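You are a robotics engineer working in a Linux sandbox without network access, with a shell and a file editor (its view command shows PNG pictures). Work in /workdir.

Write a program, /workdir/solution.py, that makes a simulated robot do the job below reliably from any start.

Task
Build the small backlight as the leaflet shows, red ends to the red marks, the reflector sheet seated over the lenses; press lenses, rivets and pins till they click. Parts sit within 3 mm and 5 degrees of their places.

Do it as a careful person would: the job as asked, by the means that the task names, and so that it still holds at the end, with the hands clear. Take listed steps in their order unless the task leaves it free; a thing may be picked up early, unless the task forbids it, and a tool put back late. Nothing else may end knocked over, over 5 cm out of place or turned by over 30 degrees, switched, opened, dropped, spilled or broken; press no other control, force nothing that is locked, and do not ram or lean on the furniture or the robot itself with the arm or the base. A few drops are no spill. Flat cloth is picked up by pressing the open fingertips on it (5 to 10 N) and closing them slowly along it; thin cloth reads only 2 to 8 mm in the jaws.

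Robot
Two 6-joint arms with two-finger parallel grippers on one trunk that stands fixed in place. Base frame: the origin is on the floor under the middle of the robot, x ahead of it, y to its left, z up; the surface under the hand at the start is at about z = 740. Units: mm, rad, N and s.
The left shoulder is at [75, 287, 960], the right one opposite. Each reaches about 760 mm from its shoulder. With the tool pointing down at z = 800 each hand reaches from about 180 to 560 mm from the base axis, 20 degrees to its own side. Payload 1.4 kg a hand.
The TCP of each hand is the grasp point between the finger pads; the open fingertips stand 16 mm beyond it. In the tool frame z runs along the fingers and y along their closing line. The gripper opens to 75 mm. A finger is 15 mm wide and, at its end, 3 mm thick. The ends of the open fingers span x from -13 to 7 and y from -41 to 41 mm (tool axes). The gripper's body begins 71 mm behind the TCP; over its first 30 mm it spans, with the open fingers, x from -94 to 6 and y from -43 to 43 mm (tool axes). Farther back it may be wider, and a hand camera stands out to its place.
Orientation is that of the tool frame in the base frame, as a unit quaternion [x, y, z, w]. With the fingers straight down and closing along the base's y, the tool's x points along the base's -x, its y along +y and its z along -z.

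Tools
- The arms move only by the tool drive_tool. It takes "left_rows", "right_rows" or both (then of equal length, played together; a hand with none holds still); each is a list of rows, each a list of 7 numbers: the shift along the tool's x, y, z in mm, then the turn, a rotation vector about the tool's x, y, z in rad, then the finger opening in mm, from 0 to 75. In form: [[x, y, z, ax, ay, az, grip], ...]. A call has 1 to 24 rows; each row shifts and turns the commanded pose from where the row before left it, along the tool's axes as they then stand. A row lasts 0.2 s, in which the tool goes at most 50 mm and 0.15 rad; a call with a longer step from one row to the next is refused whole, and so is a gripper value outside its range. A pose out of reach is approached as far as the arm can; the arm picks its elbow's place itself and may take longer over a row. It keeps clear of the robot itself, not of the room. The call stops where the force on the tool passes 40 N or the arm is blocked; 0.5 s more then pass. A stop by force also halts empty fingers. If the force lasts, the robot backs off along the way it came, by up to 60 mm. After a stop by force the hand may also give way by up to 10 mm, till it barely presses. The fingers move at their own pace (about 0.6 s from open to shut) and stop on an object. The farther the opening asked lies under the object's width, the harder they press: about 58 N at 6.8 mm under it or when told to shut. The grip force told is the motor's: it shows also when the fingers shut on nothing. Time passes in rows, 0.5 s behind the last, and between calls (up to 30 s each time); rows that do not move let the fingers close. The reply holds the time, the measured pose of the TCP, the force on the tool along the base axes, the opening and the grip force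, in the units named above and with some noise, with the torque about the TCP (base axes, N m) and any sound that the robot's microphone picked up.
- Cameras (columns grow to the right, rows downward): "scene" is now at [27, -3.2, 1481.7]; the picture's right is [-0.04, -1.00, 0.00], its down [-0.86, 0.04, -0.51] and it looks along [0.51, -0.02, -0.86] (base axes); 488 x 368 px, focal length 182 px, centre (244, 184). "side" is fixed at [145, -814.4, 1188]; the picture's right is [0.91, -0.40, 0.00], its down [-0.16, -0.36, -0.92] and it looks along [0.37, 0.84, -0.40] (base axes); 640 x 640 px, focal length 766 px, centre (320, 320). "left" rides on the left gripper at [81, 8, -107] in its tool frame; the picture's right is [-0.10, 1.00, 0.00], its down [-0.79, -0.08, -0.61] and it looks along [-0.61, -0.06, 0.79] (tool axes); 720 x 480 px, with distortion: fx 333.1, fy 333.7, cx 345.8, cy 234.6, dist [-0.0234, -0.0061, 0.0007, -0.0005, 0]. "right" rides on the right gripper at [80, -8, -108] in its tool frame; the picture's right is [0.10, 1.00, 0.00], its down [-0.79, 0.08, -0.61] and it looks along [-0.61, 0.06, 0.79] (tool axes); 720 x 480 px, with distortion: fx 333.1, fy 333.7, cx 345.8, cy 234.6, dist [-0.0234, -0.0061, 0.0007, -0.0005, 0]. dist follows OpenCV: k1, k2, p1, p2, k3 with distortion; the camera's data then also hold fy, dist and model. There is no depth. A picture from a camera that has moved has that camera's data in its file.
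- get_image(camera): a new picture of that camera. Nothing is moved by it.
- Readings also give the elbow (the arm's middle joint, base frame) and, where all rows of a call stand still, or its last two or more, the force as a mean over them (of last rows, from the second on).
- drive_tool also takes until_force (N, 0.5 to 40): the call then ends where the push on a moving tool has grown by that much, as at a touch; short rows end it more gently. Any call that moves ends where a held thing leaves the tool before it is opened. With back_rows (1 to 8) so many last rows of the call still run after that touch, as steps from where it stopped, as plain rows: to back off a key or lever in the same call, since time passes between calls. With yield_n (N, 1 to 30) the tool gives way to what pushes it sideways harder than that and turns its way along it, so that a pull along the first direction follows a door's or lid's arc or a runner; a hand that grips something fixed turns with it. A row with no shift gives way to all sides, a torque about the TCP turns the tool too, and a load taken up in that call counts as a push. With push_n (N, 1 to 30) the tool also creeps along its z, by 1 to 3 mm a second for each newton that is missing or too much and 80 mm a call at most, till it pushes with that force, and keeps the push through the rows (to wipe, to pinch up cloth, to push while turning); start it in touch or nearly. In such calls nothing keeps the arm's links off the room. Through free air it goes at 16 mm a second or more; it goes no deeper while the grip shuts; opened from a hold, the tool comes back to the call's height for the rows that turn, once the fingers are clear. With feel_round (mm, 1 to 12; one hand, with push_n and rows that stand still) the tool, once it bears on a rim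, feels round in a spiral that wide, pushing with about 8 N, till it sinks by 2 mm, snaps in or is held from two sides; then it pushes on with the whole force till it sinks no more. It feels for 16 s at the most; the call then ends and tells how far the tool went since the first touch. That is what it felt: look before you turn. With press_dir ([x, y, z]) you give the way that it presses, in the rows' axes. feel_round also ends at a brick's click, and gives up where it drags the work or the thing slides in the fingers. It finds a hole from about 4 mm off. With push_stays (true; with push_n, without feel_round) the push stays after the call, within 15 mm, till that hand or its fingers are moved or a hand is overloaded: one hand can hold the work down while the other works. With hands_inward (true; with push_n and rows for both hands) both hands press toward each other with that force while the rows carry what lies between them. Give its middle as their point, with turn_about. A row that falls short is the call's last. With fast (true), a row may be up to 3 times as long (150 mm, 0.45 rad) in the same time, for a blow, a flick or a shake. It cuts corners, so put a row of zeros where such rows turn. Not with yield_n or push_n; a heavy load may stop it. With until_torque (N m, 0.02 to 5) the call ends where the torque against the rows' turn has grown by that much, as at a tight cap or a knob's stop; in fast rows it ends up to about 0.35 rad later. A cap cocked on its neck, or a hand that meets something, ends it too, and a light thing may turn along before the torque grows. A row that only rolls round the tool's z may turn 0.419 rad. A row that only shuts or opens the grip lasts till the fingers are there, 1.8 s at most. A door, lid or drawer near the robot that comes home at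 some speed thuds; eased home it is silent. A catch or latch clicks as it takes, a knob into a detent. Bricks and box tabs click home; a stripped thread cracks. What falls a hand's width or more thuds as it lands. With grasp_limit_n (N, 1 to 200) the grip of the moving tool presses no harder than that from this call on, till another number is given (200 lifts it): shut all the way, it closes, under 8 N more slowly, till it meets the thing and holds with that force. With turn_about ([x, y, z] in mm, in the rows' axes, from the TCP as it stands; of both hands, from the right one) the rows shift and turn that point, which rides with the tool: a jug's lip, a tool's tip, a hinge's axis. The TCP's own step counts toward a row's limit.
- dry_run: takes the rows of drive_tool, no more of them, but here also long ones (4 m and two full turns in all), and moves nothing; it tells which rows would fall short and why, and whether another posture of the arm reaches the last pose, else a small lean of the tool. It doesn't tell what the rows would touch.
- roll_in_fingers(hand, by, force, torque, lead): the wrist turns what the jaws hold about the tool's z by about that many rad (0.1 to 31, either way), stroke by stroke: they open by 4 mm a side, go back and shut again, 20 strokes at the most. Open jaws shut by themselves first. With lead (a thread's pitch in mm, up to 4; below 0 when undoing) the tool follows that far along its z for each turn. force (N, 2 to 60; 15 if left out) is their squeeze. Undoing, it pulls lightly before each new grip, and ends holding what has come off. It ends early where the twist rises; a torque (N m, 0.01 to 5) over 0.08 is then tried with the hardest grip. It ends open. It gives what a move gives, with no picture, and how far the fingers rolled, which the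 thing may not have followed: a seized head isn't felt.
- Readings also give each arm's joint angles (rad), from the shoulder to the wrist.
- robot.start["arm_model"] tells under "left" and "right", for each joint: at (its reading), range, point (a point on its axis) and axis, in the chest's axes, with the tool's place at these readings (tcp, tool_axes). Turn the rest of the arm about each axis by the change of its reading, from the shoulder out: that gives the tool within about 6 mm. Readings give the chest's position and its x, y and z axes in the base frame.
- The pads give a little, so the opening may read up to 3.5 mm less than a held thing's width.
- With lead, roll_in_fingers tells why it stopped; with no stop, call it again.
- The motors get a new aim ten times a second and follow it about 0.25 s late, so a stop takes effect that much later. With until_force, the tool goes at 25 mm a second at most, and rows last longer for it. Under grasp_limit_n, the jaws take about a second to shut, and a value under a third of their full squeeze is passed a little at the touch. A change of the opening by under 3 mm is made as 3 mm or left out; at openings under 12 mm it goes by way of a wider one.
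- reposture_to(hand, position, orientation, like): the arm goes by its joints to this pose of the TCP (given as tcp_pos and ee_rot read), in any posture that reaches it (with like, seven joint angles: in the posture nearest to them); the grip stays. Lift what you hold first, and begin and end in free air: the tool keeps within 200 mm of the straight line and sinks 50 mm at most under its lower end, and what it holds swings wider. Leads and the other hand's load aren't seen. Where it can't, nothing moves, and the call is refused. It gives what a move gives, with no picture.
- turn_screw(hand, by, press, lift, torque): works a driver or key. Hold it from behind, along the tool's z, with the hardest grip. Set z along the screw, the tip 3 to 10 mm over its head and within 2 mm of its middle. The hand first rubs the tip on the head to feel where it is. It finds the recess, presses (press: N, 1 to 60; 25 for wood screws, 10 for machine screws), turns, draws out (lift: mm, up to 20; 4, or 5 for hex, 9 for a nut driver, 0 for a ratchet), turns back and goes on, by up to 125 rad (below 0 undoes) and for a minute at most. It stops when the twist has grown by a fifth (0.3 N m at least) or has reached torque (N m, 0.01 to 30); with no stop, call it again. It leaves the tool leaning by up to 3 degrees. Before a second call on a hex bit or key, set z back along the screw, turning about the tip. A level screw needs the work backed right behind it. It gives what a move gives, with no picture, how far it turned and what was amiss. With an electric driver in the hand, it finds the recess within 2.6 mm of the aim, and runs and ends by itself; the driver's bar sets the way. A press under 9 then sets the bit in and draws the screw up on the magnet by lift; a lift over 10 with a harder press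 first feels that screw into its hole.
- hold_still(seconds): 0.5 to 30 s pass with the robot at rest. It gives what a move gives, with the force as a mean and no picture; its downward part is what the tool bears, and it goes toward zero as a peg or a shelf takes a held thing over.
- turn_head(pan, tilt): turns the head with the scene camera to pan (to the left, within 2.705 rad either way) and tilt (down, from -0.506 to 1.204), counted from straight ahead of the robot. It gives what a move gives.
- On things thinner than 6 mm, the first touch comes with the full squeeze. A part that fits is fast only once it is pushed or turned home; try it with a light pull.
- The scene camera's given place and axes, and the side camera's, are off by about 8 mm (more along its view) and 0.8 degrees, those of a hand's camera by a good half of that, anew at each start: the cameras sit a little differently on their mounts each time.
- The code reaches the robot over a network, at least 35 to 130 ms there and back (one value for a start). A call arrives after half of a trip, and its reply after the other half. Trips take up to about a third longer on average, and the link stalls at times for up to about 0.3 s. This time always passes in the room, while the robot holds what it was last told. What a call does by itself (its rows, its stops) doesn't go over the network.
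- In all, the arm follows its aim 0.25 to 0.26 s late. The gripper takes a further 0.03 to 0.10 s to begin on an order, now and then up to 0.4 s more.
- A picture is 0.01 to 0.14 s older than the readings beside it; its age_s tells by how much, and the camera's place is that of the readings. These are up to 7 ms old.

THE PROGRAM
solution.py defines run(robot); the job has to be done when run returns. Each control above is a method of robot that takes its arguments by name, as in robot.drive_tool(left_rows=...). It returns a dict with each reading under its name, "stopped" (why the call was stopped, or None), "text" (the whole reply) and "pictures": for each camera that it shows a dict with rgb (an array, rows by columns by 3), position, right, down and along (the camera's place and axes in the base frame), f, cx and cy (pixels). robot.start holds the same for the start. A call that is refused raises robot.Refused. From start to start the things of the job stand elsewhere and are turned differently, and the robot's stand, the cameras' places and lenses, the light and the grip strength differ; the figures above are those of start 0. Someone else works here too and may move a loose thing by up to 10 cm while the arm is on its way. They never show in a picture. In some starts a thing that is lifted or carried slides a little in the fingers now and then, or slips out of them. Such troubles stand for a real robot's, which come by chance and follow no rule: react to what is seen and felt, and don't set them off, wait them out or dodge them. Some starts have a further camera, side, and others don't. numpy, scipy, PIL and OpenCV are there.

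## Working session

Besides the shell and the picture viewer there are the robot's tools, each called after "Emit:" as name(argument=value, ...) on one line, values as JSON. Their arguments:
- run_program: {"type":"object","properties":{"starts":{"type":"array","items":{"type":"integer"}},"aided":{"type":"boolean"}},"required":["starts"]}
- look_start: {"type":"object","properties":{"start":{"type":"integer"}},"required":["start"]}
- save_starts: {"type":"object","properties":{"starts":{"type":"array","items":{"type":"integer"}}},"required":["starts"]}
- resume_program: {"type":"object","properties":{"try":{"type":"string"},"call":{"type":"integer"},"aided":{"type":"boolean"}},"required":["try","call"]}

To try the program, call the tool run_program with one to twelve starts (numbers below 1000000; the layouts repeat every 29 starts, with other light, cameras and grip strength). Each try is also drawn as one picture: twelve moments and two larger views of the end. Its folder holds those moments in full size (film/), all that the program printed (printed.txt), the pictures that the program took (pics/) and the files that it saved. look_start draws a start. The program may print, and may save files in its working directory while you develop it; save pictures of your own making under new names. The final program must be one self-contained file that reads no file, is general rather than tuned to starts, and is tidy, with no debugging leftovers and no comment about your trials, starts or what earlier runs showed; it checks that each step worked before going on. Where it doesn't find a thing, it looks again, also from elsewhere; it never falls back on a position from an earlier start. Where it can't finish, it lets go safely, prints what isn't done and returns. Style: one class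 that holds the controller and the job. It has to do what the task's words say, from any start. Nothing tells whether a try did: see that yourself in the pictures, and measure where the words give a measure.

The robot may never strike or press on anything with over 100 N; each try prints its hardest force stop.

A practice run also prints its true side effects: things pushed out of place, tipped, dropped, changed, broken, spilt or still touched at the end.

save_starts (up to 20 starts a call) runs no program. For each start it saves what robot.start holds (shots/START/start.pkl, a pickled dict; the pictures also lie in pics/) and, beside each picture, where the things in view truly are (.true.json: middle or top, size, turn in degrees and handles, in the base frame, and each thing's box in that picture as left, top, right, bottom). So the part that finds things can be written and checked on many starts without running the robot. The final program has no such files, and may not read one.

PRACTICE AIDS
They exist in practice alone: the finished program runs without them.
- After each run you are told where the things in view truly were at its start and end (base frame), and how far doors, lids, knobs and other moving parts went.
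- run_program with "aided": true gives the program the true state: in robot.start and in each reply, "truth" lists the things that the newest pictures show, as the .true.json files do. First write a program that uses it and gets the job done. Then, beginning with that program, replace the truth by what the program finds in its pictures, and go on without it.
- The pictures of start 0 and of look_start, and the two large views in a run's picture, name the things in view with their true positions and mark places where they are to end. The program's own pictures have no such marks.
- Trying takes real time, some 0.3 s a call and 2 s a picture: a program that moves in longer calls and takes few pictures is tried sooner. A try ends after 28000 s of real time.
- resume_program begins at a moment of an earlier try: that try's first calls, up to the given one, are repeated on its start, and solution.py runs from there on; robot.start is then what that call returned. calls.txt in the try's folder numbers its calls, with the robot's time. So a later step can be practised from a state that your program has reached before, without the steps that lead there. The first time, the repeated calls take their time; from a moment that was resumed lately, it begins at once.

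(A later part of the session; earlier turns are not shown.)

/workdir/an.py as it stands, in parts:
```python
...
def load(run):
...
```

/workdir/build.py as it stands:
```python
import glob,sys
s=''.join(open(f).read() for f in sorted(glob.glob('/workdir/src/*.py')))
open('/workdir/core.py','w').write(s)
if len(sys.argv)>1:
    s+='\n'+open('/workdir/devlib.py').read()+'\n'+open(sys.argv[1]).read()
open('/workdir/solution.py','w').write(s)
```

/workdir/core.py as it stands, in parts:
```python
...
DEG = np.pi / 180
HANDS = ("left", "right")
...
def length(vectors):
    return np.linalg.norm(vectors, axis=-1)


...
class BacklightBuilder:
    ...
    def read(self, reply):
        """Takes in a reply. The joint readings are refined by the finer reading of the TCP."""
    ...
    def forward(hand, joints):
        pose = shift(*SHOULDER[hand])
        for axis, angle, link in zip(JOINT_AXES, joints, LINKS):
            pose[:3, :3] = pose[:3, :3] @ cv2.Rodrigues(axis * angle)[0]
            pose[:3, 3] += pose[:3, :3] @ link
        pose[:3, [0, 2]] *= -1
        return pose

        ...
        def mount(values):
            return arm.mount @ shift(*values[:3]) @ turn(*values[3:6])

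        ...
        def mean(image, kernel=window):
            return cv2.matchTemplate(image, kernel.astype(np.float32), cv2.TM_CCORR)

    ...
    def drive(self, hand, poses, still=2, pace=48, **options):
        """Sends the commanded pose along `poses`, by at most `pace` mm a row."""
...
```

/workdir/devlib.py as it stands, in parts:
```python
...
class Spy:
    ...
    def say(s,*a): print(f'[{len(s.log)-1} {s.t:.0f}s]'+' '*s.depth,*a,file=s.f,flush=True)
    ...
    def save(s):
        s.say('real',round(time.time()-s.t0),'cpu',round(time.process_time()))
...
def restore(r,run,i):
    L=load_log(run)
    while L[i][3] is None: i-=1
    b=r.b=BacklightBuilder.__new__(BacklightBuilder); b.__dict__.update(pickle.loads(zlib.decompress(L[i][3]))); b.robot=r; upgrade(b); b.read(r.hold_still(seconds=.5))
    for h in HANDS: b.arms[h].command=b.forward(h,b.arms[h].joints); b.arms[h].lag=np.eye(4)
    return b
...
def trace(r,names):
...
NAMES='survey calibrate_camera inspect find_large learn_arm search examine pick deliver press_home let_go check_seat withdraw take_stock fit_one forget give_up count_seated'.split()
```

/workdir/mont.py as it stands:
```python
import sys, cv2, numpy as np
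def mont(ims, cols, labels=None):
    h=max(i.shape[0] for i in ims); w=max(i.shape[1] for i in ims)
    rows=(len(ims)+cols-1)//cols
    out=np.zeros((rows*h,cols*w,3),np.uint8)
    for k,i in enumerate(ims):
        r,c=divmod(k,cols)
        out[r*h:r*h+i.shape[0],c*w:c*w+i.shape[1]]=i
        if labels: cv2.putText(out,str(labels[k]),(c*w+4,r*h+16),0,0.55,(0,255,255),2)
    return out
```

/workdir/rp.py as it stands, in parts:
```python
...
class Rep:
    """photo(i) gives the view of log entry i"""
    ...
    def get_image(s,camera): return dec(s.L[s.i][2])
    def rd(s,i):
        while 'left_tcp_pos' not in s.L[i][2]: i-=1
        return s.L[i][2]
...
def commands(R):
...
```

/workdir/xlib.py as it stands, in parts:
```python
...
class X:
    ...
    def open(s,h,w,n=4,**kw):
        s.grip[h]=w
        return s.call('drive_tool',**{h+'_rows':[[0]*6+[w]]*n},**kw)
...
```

```bash
cd /workdir && cat > tmp/b4.py <<'E'
from rp import *
import re,os
rows=[]
for run in sorted(os.listdir('../runs')):
    if run<'019' or run>'028' or not os.path.exists(f'../runs/{run}/log.pkl'): continue
    try: R=Rep(run)
    except Exception as e: continue
    b=R.b; m={h:b.arms[h].mount.copy() for h in HANDS}
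    looks={int(l[1:].split()[0]):l for l in open(f'../runs/{run}/dev.txt') if ' look ' in l}
    for c in commands(R):
        i=c.i+1
        if i in looks and R.L[i][1].get('camera')==c.h:
            p=R.L[i][2]['pictures'][c.h]; F=b.forward(c.h,c.q)
            rows.append((run,i,c.h,np.degrees(c.q),np.degrees(c.q0),np.array(p['along']),length((F-b.forward(c.h,c.c))[:3,3]),length(np.array(p['position'])-(F@m[c.h])[:3,3]),looks[i],c.rd[c.h+'_ee_rot']))
pickle.dump(rows,open('looks.pkl','wb'))
E
cat > tmp/b5.py <<'E'
import pickle,numpy as np,re
np.set_printoptions(precision=2,suppress=True,linewidth=200)
rows=pickle.load(open('looks.pkl','rb')); print(len(rows),np.nanpercentile([r[6] for r in rows],[50,90,99]),np.percentile([r[7] for r in rows],[50,90,99]))
for r in rows:
    if r[5][0]>0.975 or r[7]>0.9: print(r[0][2:],r[1],r[2][0],r[3].round().astype(int),r[5],round(r[6],1),round(r[7],1),'False'*('False' in r[8]),re.findall(r'/d([\d.]+)',r[8]))
E
cd tmp && PYTHONPATH=$PYTHONPATH:.:.. python3 b4.py; python3 b5.py | tr -s ' '
```

```text
2729 [ 1.93 3.68 30.48] [0.46 0.81 1.22]
9_start54 22 r [ 11 39 -5 -35 2 42] [ 0.57 -0.29 -0.77] 0.7 1.0 ['1.1', '0.2', '0.1', '0.2', '0.0', '0.1', '0.1', '0.2']
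9_start54 31 r [ 9 61 -38 -50 18 31] [ 0.87 -0.36 -0.35] 3.4 1.4 []
9_start54 35 r [ 13 62 -36 -68 12 14] [ 0.98 -0.03 -0.17] 0.8 1.3 ['1.4', '0.3', '0.3']
9_start54 37 r [ 3 63 -37 -67 -16 -14] [ 0.87 0.46 -0.16] 0.9 1.0 []
9_start54 39 r [ 0 54 -30 -43 13 31] [ 0.75 -0.43 -0.5 ] 0.8 1.1 ['0.6', '2.1', '1.6', '0.7', '0.9']
9_start54 41 r [ -9 55 -31 -42 -15 -31] [ 0.75 0.45 -0.48] 0.8 0.9 ['0.2']
9_start54 82 r [ 15 66 -34 -91 -2 -41] [ 0.73 0.68 -0.04] 1.0 1.0 False ['0.7', '1.3', '0.6']
9_start54 84 r [ 8 61 -32 -71 -2 0] [ 0.96 0.23 -0.17] 2.3 1.0 ['1.1']
9_start54 88 r [ 10 86 -56 -89 -7 -43] [ 0.73 0.69 -0.04] 3.0 1.0 ['2.8']
9_start54 96 r [ 10 83 -57 -83 -7 -43] [ 0.73 0.68 -0.05] 3.3 0.9 ['4.1']
9_start60 13 l [ 17 20 34 -89 -1 -1] [ 0.91 0.25 -0.32] 0.5 1.0 ['0.8']
9_start60 20 r [ 11 44 -10 -35 2 -42] [ 0.34 0.49 -0.8 ] 0.4 1.2 ['2.3', '0.3', '0.1', '0.1', '0.1']
9_start60 24 r [ 8 19 35 -90 3 -1] [ 0.95 0.14 -0.29] 0.3 1.0 ['1.5', '0.1', '0.1', '0.1', '0.1']
9_start60 35 r [ 13 66 -41 -69 16 12] [ 0.99 -0.05 -0.11] 2.2 0.7 ['3.1', '2.6', '1.1']
9_start60 37 r [ 5 66 -41 -69 -11 -15] [ 0.89 0.45 -0.12] 2.8 1.6 []
9_start60 53 r [ 46 38 -6 -33 2 -28] [ 0.13 0.59 -0.79] 1.1 1.2 ['1.2']
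9_start60 71 r [-22 53 -9 -35 -33 72] [ 0.07 -0.07 -1. ] 1.1 1.0 ['1.5', '0.1', '0.0', '0.0', '0.0', '0.0', '0.1', '0.6', '0.1', '0.1', '0.0']
9_start60 73 r [-22 57 -8 -39 -33 72] [ 0.07 -0.07 -1. ] 1.2 1.0 ['0.8', '0.0', '0.0', '0.0', '0.1', '0.0', '0.1', '0.1']
9_start60 103 r [ 13 62 -29 -90 -3 -43] [ 0.72 0.69 -0.07] 1.2 1.3 ['1.1']
9_start60 105 r [ 9 78 -44 -91 -6 -44] [ 0.74 0.67 -0.07] 3.5 1.2 ['1.3']
9_start60 113 r [ 9 75 -45 -86 -6 -45] [ 0.74 0.67 -0.08] 2.7 1.5 ['0.7']
9_start60 115 r [ 62 32 27 -118 8 -37] [ 0.17 0.98 -0.06] 2.3 1.4 []
9_start62 26 r [ 48 53 -21 -74 2 -1] [ 0.61 0.77 -0.2 ] 3.2 1.0 ['2.7']
9_start62 31 r [ 20 66 -40 -76 17 11] [ 1. 0.05 -0.03] 2.2 0.7 []
9_start62 47 r [ 3 65 -37 -77 17 11] [ 0.98 -0.22 -0.02] 2.4 0.8 ['0.5', '0.7']
9_start62 59 r [ 33 63 -41 -57 25 28] [ 0.98 -0.02 -0.19] 4.6 0.6 ['0.8', '2.6']
9_start62 72 r [ 18 60 -25 -95 -13 -52] [ 0.49 0.87 -0.05] 1.9 1.1 False ['0.9', '1.9', '1.5', '0.2']
9_start62 76 r [ 17 60 -25 -94 -13 -53] [ 0.48 0.87 -0.05] 2.7 1.4 ['0.6', '0.3']
9_start62 78 r [ 13 85 -55 -89 -17 -55] [ 0.48 0.88 -0.05] 3.0 1.1 ['2.0']
9_start62 86 r [ 13 81 -56 -83 -17 -55] [ 0.48 0.88 -0.06] 2.5 1.4 ['2.2']
9_start62 88 r [ 67 44 8 -114 13 -41] [ 0.14 0.99 -0.04] 2.6 1.1 []
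9_start62 130 r [ 3 61 -27 -93 -8 -51] [ 0.75 0.65 -0.08] 2.1 1.2 ['0.5', '0.1', '1.1']
9_start62 132 r [ -1 83 -52 -90 -9 -51] [ 0.79 0.61 -0.08] 2.0 1.3 ['0.7']
9_start62 140 r [ -1 79 -53 -84 -9 -51] [ 0.78 0.61 -0.09] 2.9 1.0 []
9_start65 35 r [ 19 65 -35 -82 14 15] [1. 0.03 0.01] 1.4 0.7 ['0.7', '1.3', '1.3', '0.8']
0_start101 174 l [-20 37 8 -90 -13 -14] [ 0.99 -0.08 -0.1 ] 1.0 0.5 ['0.9']
0_start101 343 r [-13 11 47 -84 -25 -37] [ 0.79 0.54 -0.28] 2.6 1.0 ['0.6', '0.2', '0.1', '0.2', '0.1']
0_start101 350 r [ 48 55 -23 -67 -9 -10] [ 0.4 0.88 -0.28] 4.1 0.9 ['0.6']
0_start101 647 r [ 30 44 -6 -19 -51 -114] [-0.74 0.67 0.02] 3.4 1.0 ['3.3']
0_start101 649 r [ 30 55 -6 -29 -51 -116] [-0.76 0.65 0.03] 3.6 1.3 ['0.7']
0_start101 656 r [ 30 51 -6 -24 -51 -115] [-0.76 0.65 0.03] 2.7 1.0 []
0_start101 672 r [ 56 51 -21 -54 -3 -4] [ 0.36 0.8 -0.47] 3.4 1.0 ['0.6']
0_start101 674 r [ 56 52 -16 -61 -3 -4] [ 0.37 0.81 -0.46] 4.1 0.9 ['0.4']
0_start98 31 r [ 18 64 -33 -80 15 12] [ 1. 0.04 -0.04] 2.1 1.0 []
0_start98 39 r [ 30 64 -41 -57 23 29] [ 0.98 -0.05 -0.21] 0.7 0.8 ['0.5', '0.5', '0.9', '0.1', '0.7']
0_start98 207 l [-50 51 -21 -54 2 1] [ 0.48 -0.73 -0.48] 1.6 1.0 ['0.6', '0.0', '0.0', '0.0', '0.0', '0.1', '0.1', '0.0']
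0_start98 326 r [ 60 63 -39 -57 2 2] [ 0.45 0.83 -0.34] 1.8 1.1 ['0.9']
0_start98 440 r [ 16 65 -36 -85 -6 -36] [ 0.71 0.71 -0.03] 2.6 0.9 ['0.2', '0.6', '0.8']
1_start102 13 l [-23 30 20 -84 0 -2] [ 0.86 -0.41 -0.31] 0.9 1.0 ['1.3']
1_start102 26 r [ 47 45 -13 -68 1 -2] [ 0.6 0.75 -0.28] 3.0 0.9 ['1.2']
1_start102 39 r [ 3 61 -37 -69 12 11] [ 0.98 -0.18 -0.12] 1.9 0.5 ['1.0', '1.0', '0.8', '0.7', '2.2']
1_start102 61 r [ 10 48 -9 -83 8 6] [ 0.99 0.06 -0.14] 1.8 0.7 ['1.8', '1.1', '1.4', '0.3', '0.0', '0.7', '0.2']
1_start102 63 r [ 10 54 -8 -90 9 6] [ 0.99 0.05 -0.13] 1.7 0.6 ['2.8', '0.1', '0.8', '0.1']
1_start102 69 r [ 10 50 -9 -85 8 7] [ 0.99 0.05 -0.14] 2.0 0.6 ['0.2', '0.1', '0.7']
1_start102 71 r [ 40 29 20 -61 -40 -101] [-0.7 0.66 -0.26] 0.2 1.3 []
1_start102 88 r [ 67 49 -6 -39 24 -70] [-0.17 0.16 -0.97] 2.3 0.9 ['0.7']
1_start102 101 l [-49 56 -26 -54 1 -1] [ 0.52 -0.71 -0.47] 1.2 1.0 ['2.0', '0.2', '0.1', '0.0', '0.0', '0.0', '0.0', '0.0', '0.1', '0.4', '0.3']
1_start102 122 r [-16 52 -22 -39 -48 -89] [ 0.24 0.97 -0.09] 0.6 1.0 ['2.3', '0.2', '0.0', '0.0', '0.2', '0.9', '0.2', '1.6']
1_start102 124 r [-16 59 -19 -49 -48 -90] [ 0.23 0.97 -0.09] 2.1 0.9 ['3.1', '1.0', '0.9', '2.3', '0.1', '0.6']
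1_start102 128 r [-16 55 -19 -45 -48 -90] [ 0.23 0.97 -0.09] 2.3 1.1 ['0.9', '0.2', '0.3', '1.5', '0.6', '0.3']
1_start102 130 r [ 59 47 1 -32 35 -37] [ 0.19 0.1 -0.98] 1.6 1.0 ['1.1', '0.4', '0.4', '0.1']
1_start102 139 l [-54 46 -16 -50 3 4] [ 0.37 -0.76 -0.53] 2.7 0.9 False ['2.8', '1.3', '0.5', '0.2', '0.3', '2.0']
1_start102 141 l [-54 30 -5 -46 1 -1] [ 0.44 -0.73 -0.53] 1.5 0.9 False ['1.8', '0.3', '0.8', '0.4', '0.1', '0.1', '0.0', '0.0', '0.0', '0.0', '0.2']
1_start102 145 l [-47 27 -8 -35 13 35] [ 0.02 -0.85 -0.52] 3.1 1.4 False ['2.2', '0.2', '0.1', '0.1', '0.0', '0.1', '0.2']
1_start127 35 r [ 17 69 -45 -67 13 12] [ 0.99 0.04 -0.12] 1.5 0.4 ['0.6', '0.3', '0.6', '0.6']
1_start127 39 r [ 29 61 -35 -60 23 28] [ 0.98 -0.05 -0.21] 1.8 0.4 ['0.4', '3.0', '1.6']
1_start127 69 r [ 29 62 -36 -60 23 28] [ 0.98 -0.06 -0.21] 3.4 0.7 ['0.2', '0.3']
1_start127 113 r [ 29 62 -36 -60 23 28] [ 0.98 -0.06 -0.21] 2.5 0.4 ['2.4', '0.5']
1_start127 161 r [ -8 44 7 -47 -26 80] [ 0.07 -0.2 -0.98] 0.8 1.1 ['0.9', '0.1', '0.0', '0.0', '0.2']
1_start127 163 r [ 54 20 30 -99 46 31] [0.98 0.07 0.18] 1.9 0.4 ['2.0']
1_start127 191 r [ 5 37 16 -107 2 0] [0.99 0.12 0.03] 0.9 0.6 ['0.5', '0.4']
1_start127 193 r [ 5 49 17 -120 2 0] [0.99 0.12 0.03] 1.2 0.6 ['0.5', '0.2']
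1_start127 197 r [ 5 43 18 -115 2 0] [0.99 0.12 0.03] 1.0 0.6 ['0.9', '0.2']
1_start127 238 r [ 53 20 30 -100 45 30] [0.98 0.07 0.17] 2.2 0.9 []
2_start100 44 r [ 17 66 -41 -71 14 14] [ 1. 0.02 -0.09] 2.6 0.4 ['0.5', '0.9', '0.3', '0.9']
2_start100 52 r [ 31 18 38 -98 22 23] [ 0.99 0.05 -0.09] 2.8 0.5 False ['1.8', '1.7', '1.9', '1.9', '1.3', '0.1', '0.1', '0.7']
2_start100 56 r [ 31 18 38 -98 22 23] [ 0.99 0.06 -0.1 ] 2.0 0.6 ['1.5', '0.1', '0.1', '0.3']
2_start100 58 r [ 31 31 42 -115 22 23] [ 0.99 0.06 -0.09] 1.4 0.5 False ['1.6', '0.1', '0.2', '0.6', '0.2']
2_start100 361 l [ -9 33 13 -51 1 1] [ 0.64 -0.19 -0.74] 2.6 1.0 ['1.5', '0.8', '0.1']
2_start100 426 l [ 29 55 -10 -33 51 26] [ 0.79 -0.5 -0.35] 1.1 0.9 ['2.6']
2_start100 509 r [ 44 48 -17 -57 -37 -45] [-0.23 0.96 -0.14] 1.7 0.9 ['1.5', '0.0']
2_start100 608 r [ 1 68 -47 -66 -1 1] [ 0.99 0.08 -0.11] 3.0 0.5 ['1.7', '0.1', '0.2']
2_start100 610 r [ 2 74 -45 -75 -1 1] [ 0.99 0.09 -0.12] 3.4 0.5 ['1.0', '0.0', '0.6']
2_start104 13 l [-20 19 35 -96 1 -1] [ 0.9 -0.4 -0.18] 1.5 0.9 ['1.5']
2_start104 20 r [ 20 43 -6 -34 -1 -40] [ 0.21 0.56 -0.8 ] 0.9 0.9 ['2.0', '0.4', '0.1', '0.1', '0.1']
2_start104 26 r [ 49 53 -20 -65 -2 1] [ 0.56 0.75 -0.34] 0.9 1.0 ['2.4']
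2_start104 54 l [-23 58 -32 -68 24 28] [ 0.46 -0.88 -0.09] 1.5 1.0 ['1.9', '2.2']
2_start104 56 l [-35 61 -39 -64 -20 -30] [ 0.99 -0.07 -0.13] 1.6 0.8 []
2_start104 58 l [-53 54 -29 -48 -17 -51] [ 0.9 -0.13 -0.41] 1.0 0.9 ['2.2', '1.8', '1.3', '0.1', '0.2', '0.1', '0.1', '0.2', '1.1', '0.1']
2_start104 91 l [-20 14 42 -93 -15 -27] [ 0.97 0.1 -0.22] 2.1 1.0 ['1.2', '1.2', '0.4']
2_start104 93 l [ -20 21 45 -104 -15 -27] [ 0.98 0.09 -0.2 ] 0.8 1.0 ['1.4']
2_start104 157 l [-12 53 -16 -60 1 -4] [ 0.84 -0.22 -0.49] 1.1 1.0 ['1.0', '0.1', '0.1']
2_start104 177 l [-61 57 -31 -65 2 -1] [ 0.41 -0.89 -0.21] 0.7 1.1 ['0.3', '0.2', '0.0', '0.1', '0.0', '0.0', '0.1', '0.2', '0.0']
2_start104 251 r [ 55 49 -10 -69 1 5] [ 0.53 0.76 -0.38] 1.0 1.0 ['0.4', '0.4']
2_start104 287 r [ 47 55 -23 -67 -17 -17] [ 0.24 0.94 -0.24] 2.3 1.0 ['0.3', '0.3']
2_start104 359 r [ 54 53 -20 -58 -10 -14] [ 0.22 0.87 -0.44] 2.0 0.9 ['0.4', '0.2']
2_start104 405 l [ -9 26 44 -100 -46 19] [ 0.9 0.25 -0.36] 2.1 1.0 []
2_start104 415 l [ 65 63 -33 -17 51 37] [ 0.96 0. -0.27] 1.7 1.2 ['2.9']
2_start104 417 l [ 65 67 -31 -24 51 37] [ 0.96 -0.01 -0.26] 1.3 1.2 ['0.4']
2_start104 468 l [-74 78 -55 -83 -15 -14] [ 0.55 -0.83 0.14] 1.9 1.1 ['1.0', '0.2', '1.9']
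2_start104 473 l [-18 18 32 -96 -35 -36] [0.89 0.45 0.05] 3.1 1.2 ['1.4']
2_start104 475 l [ -19 31 38 -116 -35 -37] [0.89 0.46 0.07] 1.6 1.0 []
2_start104 489 l [ -19 32 38 -116 -36 -37] [0.89 0.46 0.07] 0.7 1.2 []
2_start104 511 l [ -19 32 38 -116 -36 -37] [0.89 0.45 0.06] 1.9 1.1 []
2_start104 687 l [ 3 13 45 -93 4 3] [ 0.95 -0.09 -0.3 ] 2.1 1.0 ['0.9', '0.2', '3.4']
2_start89 35 r [ 12 66 -39 -77 17 11] [ 1. -0.08 -0.02] 1.7 0.8 ['1.4', '0.6', '1.2', '0.4']
2_start89 222 l [-65 65 -32 -77 5 3] [ 0.28 -0.95 -0.14] 1.6 0.9 ['1.3', '0.1', '0.1', '0.1', '0.2', '0.1']
2_start89 419 l [ -7 25 64 -134 34 94] [ 0.03 -0.96 -0.29] 2.6 0.9 []
2_start89 455 r [ 1 62 -38 -73 4 -1] [ 1. 0.04 -0.06] 3.2 0.7 ['1.1', '0.1']
2_start89 457 r [ 1 70 -34 -84 4 -1] [ 1. 0.04 -0.07] 0.2 0.6 ['0.6', '0.1', '0.5']
2_start89 535 r [ 11 63 -37 -82 -6 -39] [ 0.74 0.67 -0.07] 2.7 1.0 ['0.7']
2_start96 183 l [ 48 52 -37 -21 -9 -34] [ 0.1 0.73 -0.67] 2.3 1.3 ['3.0']
2_start96 656 l [ -26 23 34 -42 5 -114] [-0.13 0.64 -0.76] 2.1 1.0 ['0.6']
2_start96 768 l [ -6 54 -20 -62 -22 -28] [ 0.85 0.44 -0.3 ] 2.4 1.0 []
2_start96 816 l [ 36 30 -2 -34 -9 -35] [ 0.25 0.69 -0.68] 34.8 1.2 []
2_start96 899 l [ 28 32 -15 -36 -1 0] [ 0.76 0.34 -0.55] 36.3 1.2 []
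3_start108 31 r [ 21 64 -33 -81 14 14] [ 1. 0.08 -0.01] 2.6 0.9 []
3_start108 59 r [ 37 11 38 -72 -16 -32] [ 0.21 0.88 -0.42] 0.7 1.0 ['0.7', '0.2', '0.1', '0.0', '0.1', '0.0', '0.0', '0.0']
3_start112 31 r [ 14 66 -44 -63 13 15] [ 0.98 -0.03 -0.18] 3.2 0.2 []
3_start112 83 r [ 50 19 36 -85 57 17] [1. 0.05 0. ] 3.7 0.4 ['0.5', '0.9']
3_start118 43 r [ 13 67 -44 -67 16 12] [ 0.99 -0.06 -0.1 ] 3.3 0.4 ['1.0']
3_start118 77 r [ 38 49 19 -129 6 -33] [0.57 0.82 0.02] 2.2 0.9 []
3_start129 45 r [ 5 63 -33 -75 14 15] [ 0.98 -0.2 -0.09] 2.2 0.7 ['1.6', '1.6']
3_start129 49 r [ 18 64 -35 -75 14 14] [ 1. 0.03 -0.08] 2.2 0.4 ['2.2', '1.7', '1.8', '1.6', '0.7', '0.5']
3_start129 112 r [ 16 66 -43 -64 12 15] [ 0.98 0.01 -0.18] 2.6 0.4 ['2.0', '0.2', '0.0', '0.1']
5_start109 73 l [-55 56 -29 -54 -32 -47] [ 0.98 -0.06 -0.19] 2.2 0.4 ['2.4', '1.9', '1.2', '0.2', '0.2', '0.0', '0.1', '0.0', '0.0', '0.5', '0.1']
5_start109 75 l [-55 60 -27 -61 -32 -47] [ 0.98 -0.06 -0.19] 1.9 0.3 False ['0.3', '0.0', '0.0', '0.5']
5_start109 474 l [ 19 71 -47 -10 48 20] [ 0.68 -0.58 -0.45] 1.8 0.9 []
5_start109 553 r [ 16 69 -48 -69 20 18] [ 0.99 -0.14 -0.03] 3.7 0.7 ['1.3', '0.5']
5_start109 555 r [ 16 75 -46 -76 21 18] [ 0.99 -0.14 -0.04] 4.3 0.2 ['1.8', '0.2']
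5_start109 560 r [ 16 73 -48 -72 21 19] [ 0.99 -0.14 -0.03] 3.8 0.6 ['1.3']
5_start109 699 r [ 12 56 -23 -88 -29 -58] [ 0.3 0.95 -0.02] 4.3 1.0 []
5_start109 709 r [ 9 75 -47 -81 -32 -61] [ 0.29 0.96 -0.02] 3.8 1.0 []
5_start109 711 r [ 62 40 7 -103 14 -7] [0.53 0.85 0.05] 6.6 1.1 ['1.6']
5_start158 46 r [ -6 60 -27 -78 -17 -13] [ 0.94 0.32 -0.08] 2.1 1.0 []
5_start158 48 r [ 18 62 -32 -76 14 15] [ 1. 0.03 -0.08] 3.3 0.9 ['2.4', '1.3', '1.3', '1.6', '1.5', '0.5']
5_start158 61 r [ 40 74 -62 -38 -31 -41] [-0.06 0.97 -0.22] 3.5 1.1 ['2.3']
5_start158 63 r [ 40 78 -60 -44 -31 -41] [-0.07 0.97 -0.21] 1.0 1.2 ['1.1']
5_start158 89 r [ 46 61 -28 -58 -26 -36] [-0.07 0.95 -0.3 ] 2.1 1.1 ['0.4']
5_start158 393 l [ 67 27 44 -93 48 -31] [ 0.68 0.56 -0.47] 1.7 1.0 ['6.9']
5_start158 403 l [ 60 61 -25 -35 49 0] [ 0.85 0.2 -0.49] 3.4 1.0 []
5_start158 428 l [ 7 28 48 -120 -25 56] [ 0.87 -0.05 -0.49] 1.5 1.0 ['1.2']
5_start158 435 l [ -19 9 82 -139 1 79] [ 0.38 -0.79 -0.47] 1.9 1.3 ['0.8']
5_start158 437 l [ -19 23 81 -151 2 78] [ 0.37 -0.79 -0.49] 2.2 1.1 []
5_start158 454 l [ 8 62 -41 -63 2 2] [ 0.98 0.05 -0.18] 3.2 0.4 False []
5_start158 531 r [ 46 47 -13 -63 -29 -34] [-0.06 0.97 -0.21] 2.1 1.2 ['1.6', '0.1']
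5_start158 533 r [ 46 51 -10 -70 -28 -35] [-0.07 0.97 -0.23] 2.6 1.0 ['0.9', '0.1']
5_start158 637 l [-57 51 -15 -27 -8 63] [-0.34 -0.32 -0.88] 3.3 1.1 []
5_start158 670 l [-63 52 -9 -32 -23 73] [-0.25 -0.05 -0.97] 3.2 1.3 ['0.4', '0.3', '1.0']
5_start158 672 l [-63 57 -9 -36 -24 73] [-0.24 -0.04 -0.97] 2.5 1.0 ['0.3']
5_start158 727 r [ 1 69 -49 -65 -1 2] [ 0.99 0.08 -0.12] 2.4 0.7 ['1.8', '0.8', '0.3']
5_start158 729 r [ 2 75 -45 -75 -1 2] [ 0.99 0.08 -0.12] 1.2 0.7 ['1.2', '0.6', '0.3']
5_start158 737 r [ 45 44 -6 -82 -13 -8] [ 0.44 0.89 -0.11] 3.6 0.9 ['1.1']
5_start158 739 r [ 45 52 -3 -94 -12 -8] [ 0.45 0.89 -0.1 ] 3.5 1.0 []
5_start158 748 r [ 45 53 -3 -95 -12 -9] [ 0.45 0.89 -0.1 ] 3.7 1.0 []
5_start158 765 r [ 10 60 -18 -105 -1 -49] [ 0.76 0.65 -0.04] 2.8 1.2 False ['2.3']
5_start158 767 r [ 1 60 -34 -69 -1 1] [ 0.98 0.09 -0.17] 2.3 0.6 ['1.4', '0.4']
5_start158 793 r [ 19 61 -20 -101 -10 -55] [ 0.49 0.87 -0.08] 2.5 1.0 False ['1.4', '0.6']
5_start158 797 r [ 19 61 -20 -101 -8 -54] [ 0.52 0.85 -0.09] 2.2 1.1 []
5_start158 799 r [ 14 86 -55 -91 -14 -58] [ 0.5 0.86 -0.08] 1.0 1.1 ['3.0']
5_start91 31 r [ 21 63 -39 -68 16 13] [ 0.99 0.06 -0.11] 2.2 0.5 []
5_start91 33 r [ 12 68 -41 -77 -12 -14] [ 0.84 0.54 -0.03] 1.5 0.9 []
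5_start91 37 r [ 41 19 31 -76 -15 -33] [ 0.17 0.91 -0.38] 1.1 0.9 ['1.3']
5_start91 63 r [ 19 59 -27 -72 -23 -29] [ 0.52 0.85 -0.14] 2.1 0.9 ['1.7', '0.5']
5_start91 95 l [-54 61 -39 -49 -31 -49] [ 0.98 -0.05 -0.21] 1.3 0.5 ['1.4', '0.2', '0.2', '0.0', '0.1', '0.0', '0.0', '0.2', '0.1', '0.2']
5_start91 97 l [-54 63 -34 -57 -31 -49] [ 0.98 -0.04 -0.21] 1.1 0.3 False ['1.3', '0.1', '0.2', '0.0', '0.0', '0.0', '0.0', '0.1', '0.0']
5_start91 105 l [ 4 39 2 -38 40 94] [-0.05 -0.97 -0.22] 1.2 0.9 ['0.9']
5_start91 298 l [ -2 24 34 -98 -2 -2] [ 0.98 -0.05 -0.2 ] 2.9 0.5 ['0.7', '0.2']
5_start91 570 r [ 21 65 -43 -66 17 13] [ 0.99 0.05 -0.11] 3.7 0.8 ['0.7', '0.2']
5_start91 572 r [ 12 71 -46 -74 -12 -14] [ 0.84 0.54 -0.03] 2.0 0.9 ['1.3']
5_start94 31 r [ 20 64 -33 -83 15 15] [1. 0.04 0.01] 2.2 0.6 []
5_start94 117 l [-40 57 -24 -55 -16 -38] [ 0.9 -0.06 -0.42] 3.0 1.3 ['2.5', '0.1', '0.2', '0.2', '0.2', '0.1']
5_start94 209 l [-56 48 -16 -59 2 2] [ 0.41 -0.81 -0.43] 1.3 0.9 ['0.7', '0.1', '0.1', '0.0', '0.0', '0.0', '0.0', '0.1', '0.1']
5_start94 512 r [ 14 76 -47 -91 -10 -40] [0.66 0.75 0.04] 3.6 1.1 []
5_start94 669 l [-44 67 -36 -73 -3 -4] [ 0.73 -0.66 -0.17] 5.6 1.4 ['1.8']
5_start94 674 l [ 8 23 26 -92 3 4] [ 0.98 -0.01 -0.18] 3.0 0.7 ['1.4']
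5_start94 676 l [ 8 31 31 -105 4 4] [ 0.99 -0.02 -0.16] 4.0 0.5 ['1.1']
6_start120 24 r [ 19 35 13 -83 3 0] [ 0.9 0.33 -0.29] 0.8 1.0 ['1.4', '0.1', '0.0', '0.1', '0.2']
6_start120 31 r [ 21 61 -29 -81 18 12] [ 1. 0.05 -0.02] 3.4 0.9 []
6_start120 49 r [ 3 70 -48 -72 18 11] [ 0.97 -0.25 -0.02] 1.6 0.9 ['0.4', '0.4']
6_start120 65 r [ 32 65 -43 -56 25 28] [ 0.98 -0.02 -0.19] 2.5 0.8 ['0.4', '0.4', '2.0']
6_start120 87 l [ -1 19 36 -100 -7 -8] [ 0.99 0.11 -0.11] 1.8 0.7 ['1.1', '0.2']
6_start120 89 l [ -1 29 39 -114 -8 -8] [ 0.99 0.12 -0.11] 1.6 0.5 ['1.5']
6_start120 102 r [ -1 82 -50 -92 -7 -43] [ 0.85 0.53 -0. ] 2.9 0.9 ['2.1', '0.4']
6_start120 107 r [ -1 79 -52 -87 -6 -42] [ 0.86 0.52 -0.01] 2.0 1.1 ['0.8']
6_start120 109 r [ 44 15 34 -95 42 34] [ 0.99 -0.08 0.1 ] 1.4 1.2 ['0.7', '0.0', '0.0']
6_start120 142 r [ 15 63 -38 -71 2 -1] [ 0.95 0.3 -0.11] 1.8 1.1 ['0.2']
6_start187 44 r [ 19 63 -33 -76 14 14] [ 1. 0.04 -0.09] 1.5 0.7 ['0.4', '0.9', '0.2', '0.8', '1.2']
6_start187 48 r [ 6 61 -28 -79 14 14] [ 0.98 -0.18 -0.08] 2.2 0.7 ['1.4', '1.4', '1.0', '1.2', '1.4', '0.7']
6_start187 74 r [ 2 69 -48 -66 0 2] [ 0.99 0.07 -0.11] 1.4 0.9 ['1.1', '0.3', '0.3']
6_start187 76 r [ 2 75 -46 -74 0 2] [ 0.99 0.07 -0.12] 1.5 0.7 ['0.7', '0.1', '0.1']
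6_start187 97 r [ 1 62 -34 -70 -2 1] [ 0.98 0.09 -0.17] 2.4 0.7 ['2.5', '0.7']
6_start187 112 r [ 35 25 26 -93 41 17] [ 1. -0.03 0.02] 2.1 0.8 ['1.3', '0.8']
6_start187 172 r [ 20 53 -23 -71 13 16] [ 0.98 0.05 -0.18] 2.0 0.6 False ['0.1']
7_start125 37 r [ 16 51 -20 -62 -19 -26] [ 0.59 0.75 -0.28] 2.4 0.9 []
7_start125 86 l [-12 39 3 -42 19 70] [-0.02 -0.84 -0.55] 2.3 0.9 ['0.9', '0.6']
7_start125 435 r [ 44 58 -33 -59 -1 1] [ 0.63 0.71 -0.31] 1.3 1.0 ['0.9', '0.9', '0.6']
7_start125 503 r [ 48 47 -6 -64 -23 -41] [-0.13 0.93 -0.35] 0.8 0.9 ['0.3', '0.2']
7_start125 518 r [-18 30 45 -99 -46 -57] [ 0.59 0.8 -0.03] 1.7 1.1 ['0.8', '0.3']
7_start125 522 r [-17 22 44 -89 -46 -57] [ 0.59 0.81 -0.03] 1.6 1.1 ['0.2']
7_start125 531 r [ 0 -2 75 -124 1 4] [ 1. 0. -0.02] 2.4 0.9 ['2.7']
7_start125 533 r [ 1 24 77 -152 1 4] [ 1. 0.01 -0.02] 2.7 0.8 ['0.5']
7_start125 537 r [ 0 8 77 -137 1 4] [ 1. 0. -0.01] 1.5 0.6 ['0.6']
7_start125 539 r [ 69 48 4 -26 31 -40] [ 0.02 -0.02 -1. ] 3.6 1.3 []
7_start125 613 l [-21 60 -31 -62 8 10] [ 0.75 -0.59 -0.31] 6.6 1.0 ['1.2']
7_start125 638 r [ 15 54 -20 -84 -4 0] [ 0.93 0.37 -0.05] 2.9 0.9 ['0.5']
7_start125 648 r [ 60 76 -65 -61 -5 0] [ 0.38 0.92 -0.03] 4.8 1.1 False []
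7_start131 45 r [ 26 61 -41 -56 19 27] [ 0.98 -0.06 -0.21] 3.9 0.5 ['1.6', '0.7', '1.5', '0.8', '0.7', '2.4', '1.8']
7_start131 460 l [ -31 19 69 -144 5 69] [ 0.26 -0.93 -0.28] 1.0 1.0 ['1.2']
7_start131 546 r [ 53 38 0 -70 30 43] [ 0.98 0.12 -0.17] 5.0 0.5 ['1.0', '1.2', '0.6', '0.1']
7_start131 548 r [ 54 44 2 -77 30 43] [ 0.98 0.11 -0.17] 1.0 0.5 ['0.5']
7_start131 561 r [ 53 45 2 -77 30 43] [ 0.98 0.12 -0.18] 4.1 0.4 ['1.6']
7_start131 580 r [ 54 44 2 -78 30 43] [ 0.98 0.11 -0.17] 2.8 0.4 ['0.8']
7_start131 600 r [ -3 72 -56 -71 -1 -5] [1. 0.09 0.03] 2.8 0.6 False []
7_start131 602 r [ -2 52 -22 -73 0 -4] [ 0.99 0.06 -0.14] 9.8 1.4 False []
7_start131 606 r [ -2 72 -55 -72 -1 -5] [0.99 0.09 0.04] 2.2 0.9 []
7_start131 608 r [ -2 79 -56 -77 -1 -5] [1. 0.09 0.02] 1.3 0.6 ['2.3']
7_start131 622 r [ 3 63 -37 -76 13 10] [ 0.98 -0.18 -0.03] 2.2 0.7 []
7_start131 626 r [ -1 77 -60 -77 -1 -5] [0.99 0.09 0.12] 7.8 2.9 False ['0.3', '1.4']
7_start131 628 r [ -2 59 -33 -71 0 -4] [ 0.99 0.07 -0.14] 11.0 0.4 False []
7_start131 632 r [ -2 78 -63 -75 -1 -5] [0.99 0.1 0.12] 7.8 1.2 []
7_start131 641 r [ -2 77 -60 -76 -1 -5] [0.99 0.1 0.12] 7.1 1.2 False []
7_start131 643 r [ -2 58 -32 -71 0 -4] [ 0.99 0.07 -0.14] 7.9 0.6 False []
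7_start131 647 r [ -2 76 -60 -77 -1 -5] [0.99 0.1 0.13] 14.8 3.0 []
7_start131 656 r [ -1 77 -61 -77 -1 -5] [0.99 0.09 0.14] 11.6 0.8 False []
7_start131 658 r [ -2 58 -32 -71 0 -4] [ 0.99 0.07 -0.14] 6.8 0.9 False []
7_start131 662 r [ -2 77 -60 -77 -1 -5] [0.99 0.1 0.13] 9.5 1.4 []
7_start133 58 l [-37 54 -21 -79 -24 -29] [ 1. -0.07 -0.03] 2.0 0.3 []
7_start156 24 r [ 29 26 26 -87 1 0] [ 0.81 0.5 -0.3 ] 1.6 1.0 ['1.9', '0.4', '0.0', '0.1']
7_start156 26 r [ 53 56 -24 -73 0 -1] [ 0.53 0.82 -0.2 ] 1.6 1.1 ['2.7']
7_start156 31 r [ 18 67 -42 -68 14 12] [ 0.99 0.04 -0.12] 3.3 0.8 []
7_start156 39 r [ 30 60 -34 -60 23 29] [ 0.98 -0.05 -0.21] 1.2 0.7 ['0.3', '0.5', '0.6', '0.1', '0.3']
7_start156 41 r [ 14 56 -22 -72 -26 -31] [ 0.54 0.83 -0.13] 1.5 1.1 ['1.7']
7_start156 449 r [ 13 77 -52 -80 -4 -23] [0.83 0.56 0.01] 2.6 1.1 []
7_start156 483 r [ 5 38 15 -104 1 0] [ 0.99 0.13 -0.02] 6.0 0.7 ['0.4', '0.2', '0.1']
7_start156 485 r [ 5 49 14 -114 1 -1] [ 0.99 0.13 -0.03] 2.4 1.1 ['0.4']
7_start156 490 r [ 5 43 14 -108 1 -1] [ 0.99 0.14 -0.02] 1.6 0.8 ['0.8', '0.3']
7_start156 499 r [ -11 8 48 -41 -51 -109] [-0.07 1. -0.01] 2.2 1.1 ['7.9']
7_start156 501 r [ -10 28 52 -62 -50 -113] [-0.13 0.99 0. ] 1.2 1.1 ['1.7', '0.8']
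7_start156 540 r [ 19 65 -37 -74 -15 -16] [ 0.71 0.7 -0.07] 4.1 0.9 ['0.7', '0.7']
7_start156 542 r [ 19 71 -36 -80 -16 -16] [ 0.71 0.7 -0.08] 1.0 0.9 ['1.5', '0.1']
7_start156 556 r [ -11 7 49 -42 -50 -109] [-0.08 1. -0.01] 1.5 1.0 ['5.4']
7_start156 558 r [ -10 30 47 -57 -49 -117] [-0.18 0.98 0. ] 2.8 1.2 ['0.5', '0.6']
7_start156 563 r [ -10 23 46 -48 -49 -117] [-0.2 0.98 -0.01] 3.1 1.2 ['0.8']
7_start156 654 r [ 56 59 -34 -66 -7 -9] [ 0.32 0.93 -0.19] 3.9 1.0 ['0.7']
```

```bash
cd /workdir && cat > tmp/t_res.py <<'E'

def run(robot):
    r=Spy(robot); trace(r,NAMES)
    try:
        b=restore(r,'027_start131',600); a=b.arms['right']
        A=np.array([-2.5,45,-22,-66,0,-4]); B=np.array([-2.5,58,-42,-66,-1,-5])
        def row():
            im=r.get_image(camera='right')['pictures']['right']['rgb'].astype(float)
            g=(im[:,420:470,1]-im[:,420:470,0]).mean(1)>10; return int(g.sum())
        for d in ([0,0,0],[-3,0,0],[3,0,0],[0,3,0],[0,-3,0],[0,0,3],[0,0,-3],[-1,0,0],[0,0,0]):
            out=[]
            for Q in (A,B):
                q=(Q+[d[0],0,0,0,d[1],d[2]])*DEG; b.drive('right',[b.forward('right',q)]); m=length((b.forward('right',a.joints)-a.command)[:3,3])
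                r0=row(); b.read(r.hold_still(seconds=2)); out.append((round(m,1),r0,row(),b.reading['right_ee_rot']))
            print(d,*out)
    except Exception: r.say(traceback.format_exc()); print(traceback.format_exc())
    r.save()
E
python3 build.py tmp/t_res.py
```

```text
(no output)
```

Emit:
resume_program(try="027_start131", call=599, aided=true)

```text
start 131: the program ran to its end; ended at 1038 s after 73 calls; force stops 0; side effects: none; picture: runs/029_start131/film.png
truly, at the start (base frame, mm): small backlight pan middle [484.0, 128.0, 759.0], turned -90.0 degrees; short backlight strip middle [453.0, -112.0, 765.0], turned -4.0 degrees; short backlight strip middle [449.0, -162.0, 765.0], turned -4.0 degrees; small reflector sheet middle [466.0, 533.0, 753.0], turned 32.0 degrees; clip-on lens middle [301.0, -209.0, 765.0], turned -94.0 degrees; clip-on lens middle [343.0, -211.0, 765.0], turned -94.0 degrees; clip-on lens middle [385.0, -214.0, 765.0], turned -94.0 degrees; clip-on lens middle [427.0, -217.0, 765.0], turned -94.0 degrees; clip-on lens middle [297.0, -258.0, 765.0], turned -94.0 degrees; clip-on lens middle [339.0, -261.0, 765.0], turned -94.0 degrees; clip-on lens middle [381.0, -264.0, 765.0], turned -94.0 degrees; clip-on lens middle [423.0, -267.0, 765.0], turned -94.0 degrees; push rivet middle [551.0, -382.0, 749.0], turned 91.0 degrees; push rivet middle [714.0, -242.0, 749.0], turned -145.0 degrees; push rivet middle [481.0, -397.0, 749.0], turned -136.0 degrees; push rivet middle [762.0, -329.0, 749.0], turned 77.0 degrees
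truly, at the end (base frame, mm): small backlight pan middle [484.0, 128.0, 759.0], turned -90.0 degrees; short backlight strip middle [518.0, 126.0, 751.0], turned -90.0 degrees; short backlight strip middle [450.0, 126.0, 751.0], turned -90.0 degrees; small reflector sheet middle [486.0, 126.0, 765.0], turned -90.0 degrees; clip-on lens middle [518.0, 91.0, 755.0], turned -60.0 degrees; clip-on lens middle [518.0, 161.0, 755.0], turned -40.0 degrees; clip-on lens middle [518.0, 23.0, 755.0], turned -60.0 degrees; clip-on lens middle [519.0, 229.0, 755.0], turned -40.0 degrees; clip-on lens middle [451.0, 229.0, 755.0], turned -40.0 degrees; clip-on lens middle [450.0, 161.0, 755.0], turned -21.0 degrees; push rivet middle [543.0, 56.0, 753.0], turned 148.0 degrees; push rivet middle [543.0, 196.0, 753.0], turned -33.0 degrees; push rivet middle [762.0, -329.0, 749.0], turned 77.0 degrees; support pin middle [569.0, -342.0, 747.0], turned 175.0 degrees; support pin middle [669.0, -82.0, 757.0], turned -31.0 degrees; support pin middle [644.0, -221.0, 747.0], turned 87.0 degrees
[0, 0, 0] (np.float64(11.4), 131, 206, [-0.016, 0.935, -0.019, 0.353]) (np.float64(6.1), 156, 155, [-0.024, 0.909, -0.019, 0.416])
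[-3, 0, 0] (np.float64(7.5), 205, 205, [0.007, 0.934, -0.029, 0.355]) (np.float64(3.6), 150, 150, [0.0, 0.906, -0.03, 0.421])
[3, 0, 0] (np.float64(5.3), 201, 201, [-0.04, 0.931, -0.008, 0.363]) (np.float64(7.0), 159, 159, [-0.049, 0.907, -0.008, 0.418])
[0, 3, 0] (np.float64(6.8), 209, 209, [-0.007, 0.934, -0.044, 0.354]) (np.float64(4.7), 157, 157, [-0.014, 0.907, -0.043, 0.418])
[0, -3, 0] (np.float64(6.7), 201, 201, [-0.024, 0.933, 0.002, 0.36]) (np.float64(6.0), 152, 152, [-0.036, 0.906, 0.006, 0.421])
[0, 0, 3] (np.float64(6.5), 199, 200, [0.008, 0.934, -0.009, 0.358]) (np.float64(6.2), 151, 151, [-0.001, 0.908, -0.007, 0.418])
[0, 0, -3] (np.float64(6.8), 208, 208, [-0.037, 0.933, -0.028, 0.358]) (np.float64(4.7), 166, 157, [-0.048, 0.907, -0.028, 0.418])
[-1, 0, 0] (np.float64(7.1), 205, 207, [-0.009, 0.935, -0.023, 0.354]) (np.float64(8.9), 155, 155, [-0.017, 0.907, -0.024, 0.419])
[0, 0, 0] (np.float64(7.0), 202, 202, [-0.015, 0.933, -0.021, 0.36]) (np.float64(6.9), 152, 151, [-0.026, 0.907, -0.02, 0.421])
```

```bash
cd /workdir && ls runs/027_start131/pics | head -8; cat > tmp/t_res.py <<'E'

def run(robot):
    r=Spy(robot); trace(r,NAMES)
    try:
        r.get_image(camera='scene')
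        b=restore(r,'027_start131',600); a=b.arms['right']; r.hold_still(seconds=2); r.get_image(camera='scene')
        A=np.array([-2.5,45,-22,-66,0,-4]); B=np.array([-2.5,68,-56,-66,-1,-5])
        def row():
            im=r.get_image(camera='right')['pictures']['right']['rgb'].astype(float)
            g=(im[:,420:470,1]-im[:,420:470,0]).mean(1)>10; return int(g.sum())
        for d in ([0,0,0],[-4,0,0],[4,0,0],[0,4,0],[0,0,4],[0,0,-4],[0,0,0]):
            out=[]
            for Q in (A,B):
                q=(Q+[d[0],0,0,0,d[1],d[2]])*DEG; t=r.t; b.drive('right',[b.forward('right',q)]); m=length((b.forward('right',a.joints)-a.command)[:3,3]); t=r.t-t
                r0=row(); b.read(r.hold_still(seconds=2)); out.append((round(t,1),round(float(m),1),r0,row()))
            print(d,*out)
    except Exception: r.say(traceback.format_exc()); print(traceback.format_exc())
    r.save()
E
python3 build.py tmp/t_res.py
```

```text
000_left.json
000_left.png
000_right.json
000_right.png
000_scene.json
000_scene.png
000_side.json
000_side.png
```

Emit:
resume_program(try="027_start131", call=599, aided=true)

```text
start 131: the program ran to its end; ended at 1025 s after 60 calls; force stops 0; side effects: none; picture: runs/030_start131/film.png
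truly, at the start (base frame, mm): small backlight pan middle [484.0, 128.0, 759.0], turned -90.0 degrees; short backlight strip middle [453.0, -112.0, 765.0], turned -4.0 degrees; short backlight strip middle [449.0, -162.0, 765.0], turned -4.0 degrees; small reflector sheet middle [466.0, 533.0, 753.0], turned 32.0 degrees; clip-on lens middle [301.0, -209.0, 765.0], turned -94.0 degrees; clip-on lens middle [343.0, -211.0, 765.0], turned -94.0 degrees; clip-on lens middle [385.0, -214.0, 765.0], turned -94.0 degrees; clip-on lens middle [427.0, -217.0, 765.0], turned -94.0 degrees; clip-on lens middle [297.0, -258.0, 765.0], turned -94.0 degrees; clip-on lens middle [339.0, -261.0, 765.0], turned -94.0 degrees; clip-on lens middle [381.0, -264.0, 765.0], turned -94.0 degrees; clip-on lens middle [423.0, -267.0, 765.0], turned -94.0 degrees; push rivet middle [551.0, -382.0, 749.0], turned 91.0 degrees; push rivet middle [714.0, -242.0, 749.0], turned -145.0 degrees; push rivet middle [481.0, -397.0, 749.0], turned -136.0 degrees; push rivet middle [762.0, -329.0, 749.0], turned 77.0 degrees
truly, at the end (base frame, mm): small backlight pan middle [484.0, 128.0, 759.0], turned -90.0 degrees; short backlight strip middle [518.0, 126.0, 751.0], turned -90.0 degrees; short backlight strip middle [450.0, 126.0, 751.0], turned -90.0 degrees; small reflector sheet middle [486.0, 126.0, 765.0], turned -90.0 degrees; clip-on lens middle [518.0, 91.0, 755.0], turned -60.0 degrees; clip-on lens middle [518.0, 161.0, 755.0], turned -40.0 degrees; clip-on lens middle [518.0, 23.0, 755.0], turned -60.0 degrees; clip-on lens middle [519.0, 229.0, 755.0], turned -40.0 degrees; clip-on lens middle [451.0, 229.0, 755.0], turned -40.0 degrees; clip-on lens middle [450.0, 161.0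, 755.0], turned -21.0 degrees; push rivet middle [543.0, 56.0, 753.0], turned 148.0 degrees; push rivet middle [543.0, 196.0, 753.0], turned -33.0 degrees; push rivet middle [762.0, -329.0, 749.0], turned 77.0 degrees; support pin middle [569.0, -342.0, 747.0], turned 175.0 degrees; support pin middle [669.0, -82.0, 757.0], turned -31.0 degrees; support pin middle [644.0, -221.0, 747.0], turned 87.0 degrees
[0, 0, 0] (1.8, 11.2, 131, 207) (1.7, 4.1, 205, 138)
[-4, 0, 0] (1.8, 12.4, 136, 206) (1.9, 4.3, 204, 135)
[4, 0, 0] (1.9, 15.4, 141, 208) (1.8, 3.7, 194, 144)
[0, 4, 0] (2.0, 6.3, 172, 213) (1.8, 3.0, 203, 140)
[0, 0, 4] (1.8, 10.7, 130, 202) (1.8, 4.8, 197, 132)
[0, 0, -4] (1.8, 11.7, 138, 213) (1.8, 3.9, 208, 145)
[0, 0, 0] (1.8, 11.0, 138, 209) (1.8, 7.8, 203, 138)
```

```bash
cd /workdir && python3 - <<'E'
import cv2,glob,numpy as np
f=sorted(glob.glob('runs/030_start131/pics/*scene.png'))[-2:]
I=[cv2.resize(cv2.imread(x)[60:260,260:440],None,fx=3,fy=3,interpolation=cv2.INTER_CUBIC) for x in f]
cv2.imwrite('tmp/m.png',np.hstack(I))
E
```

```text
(no output)
```

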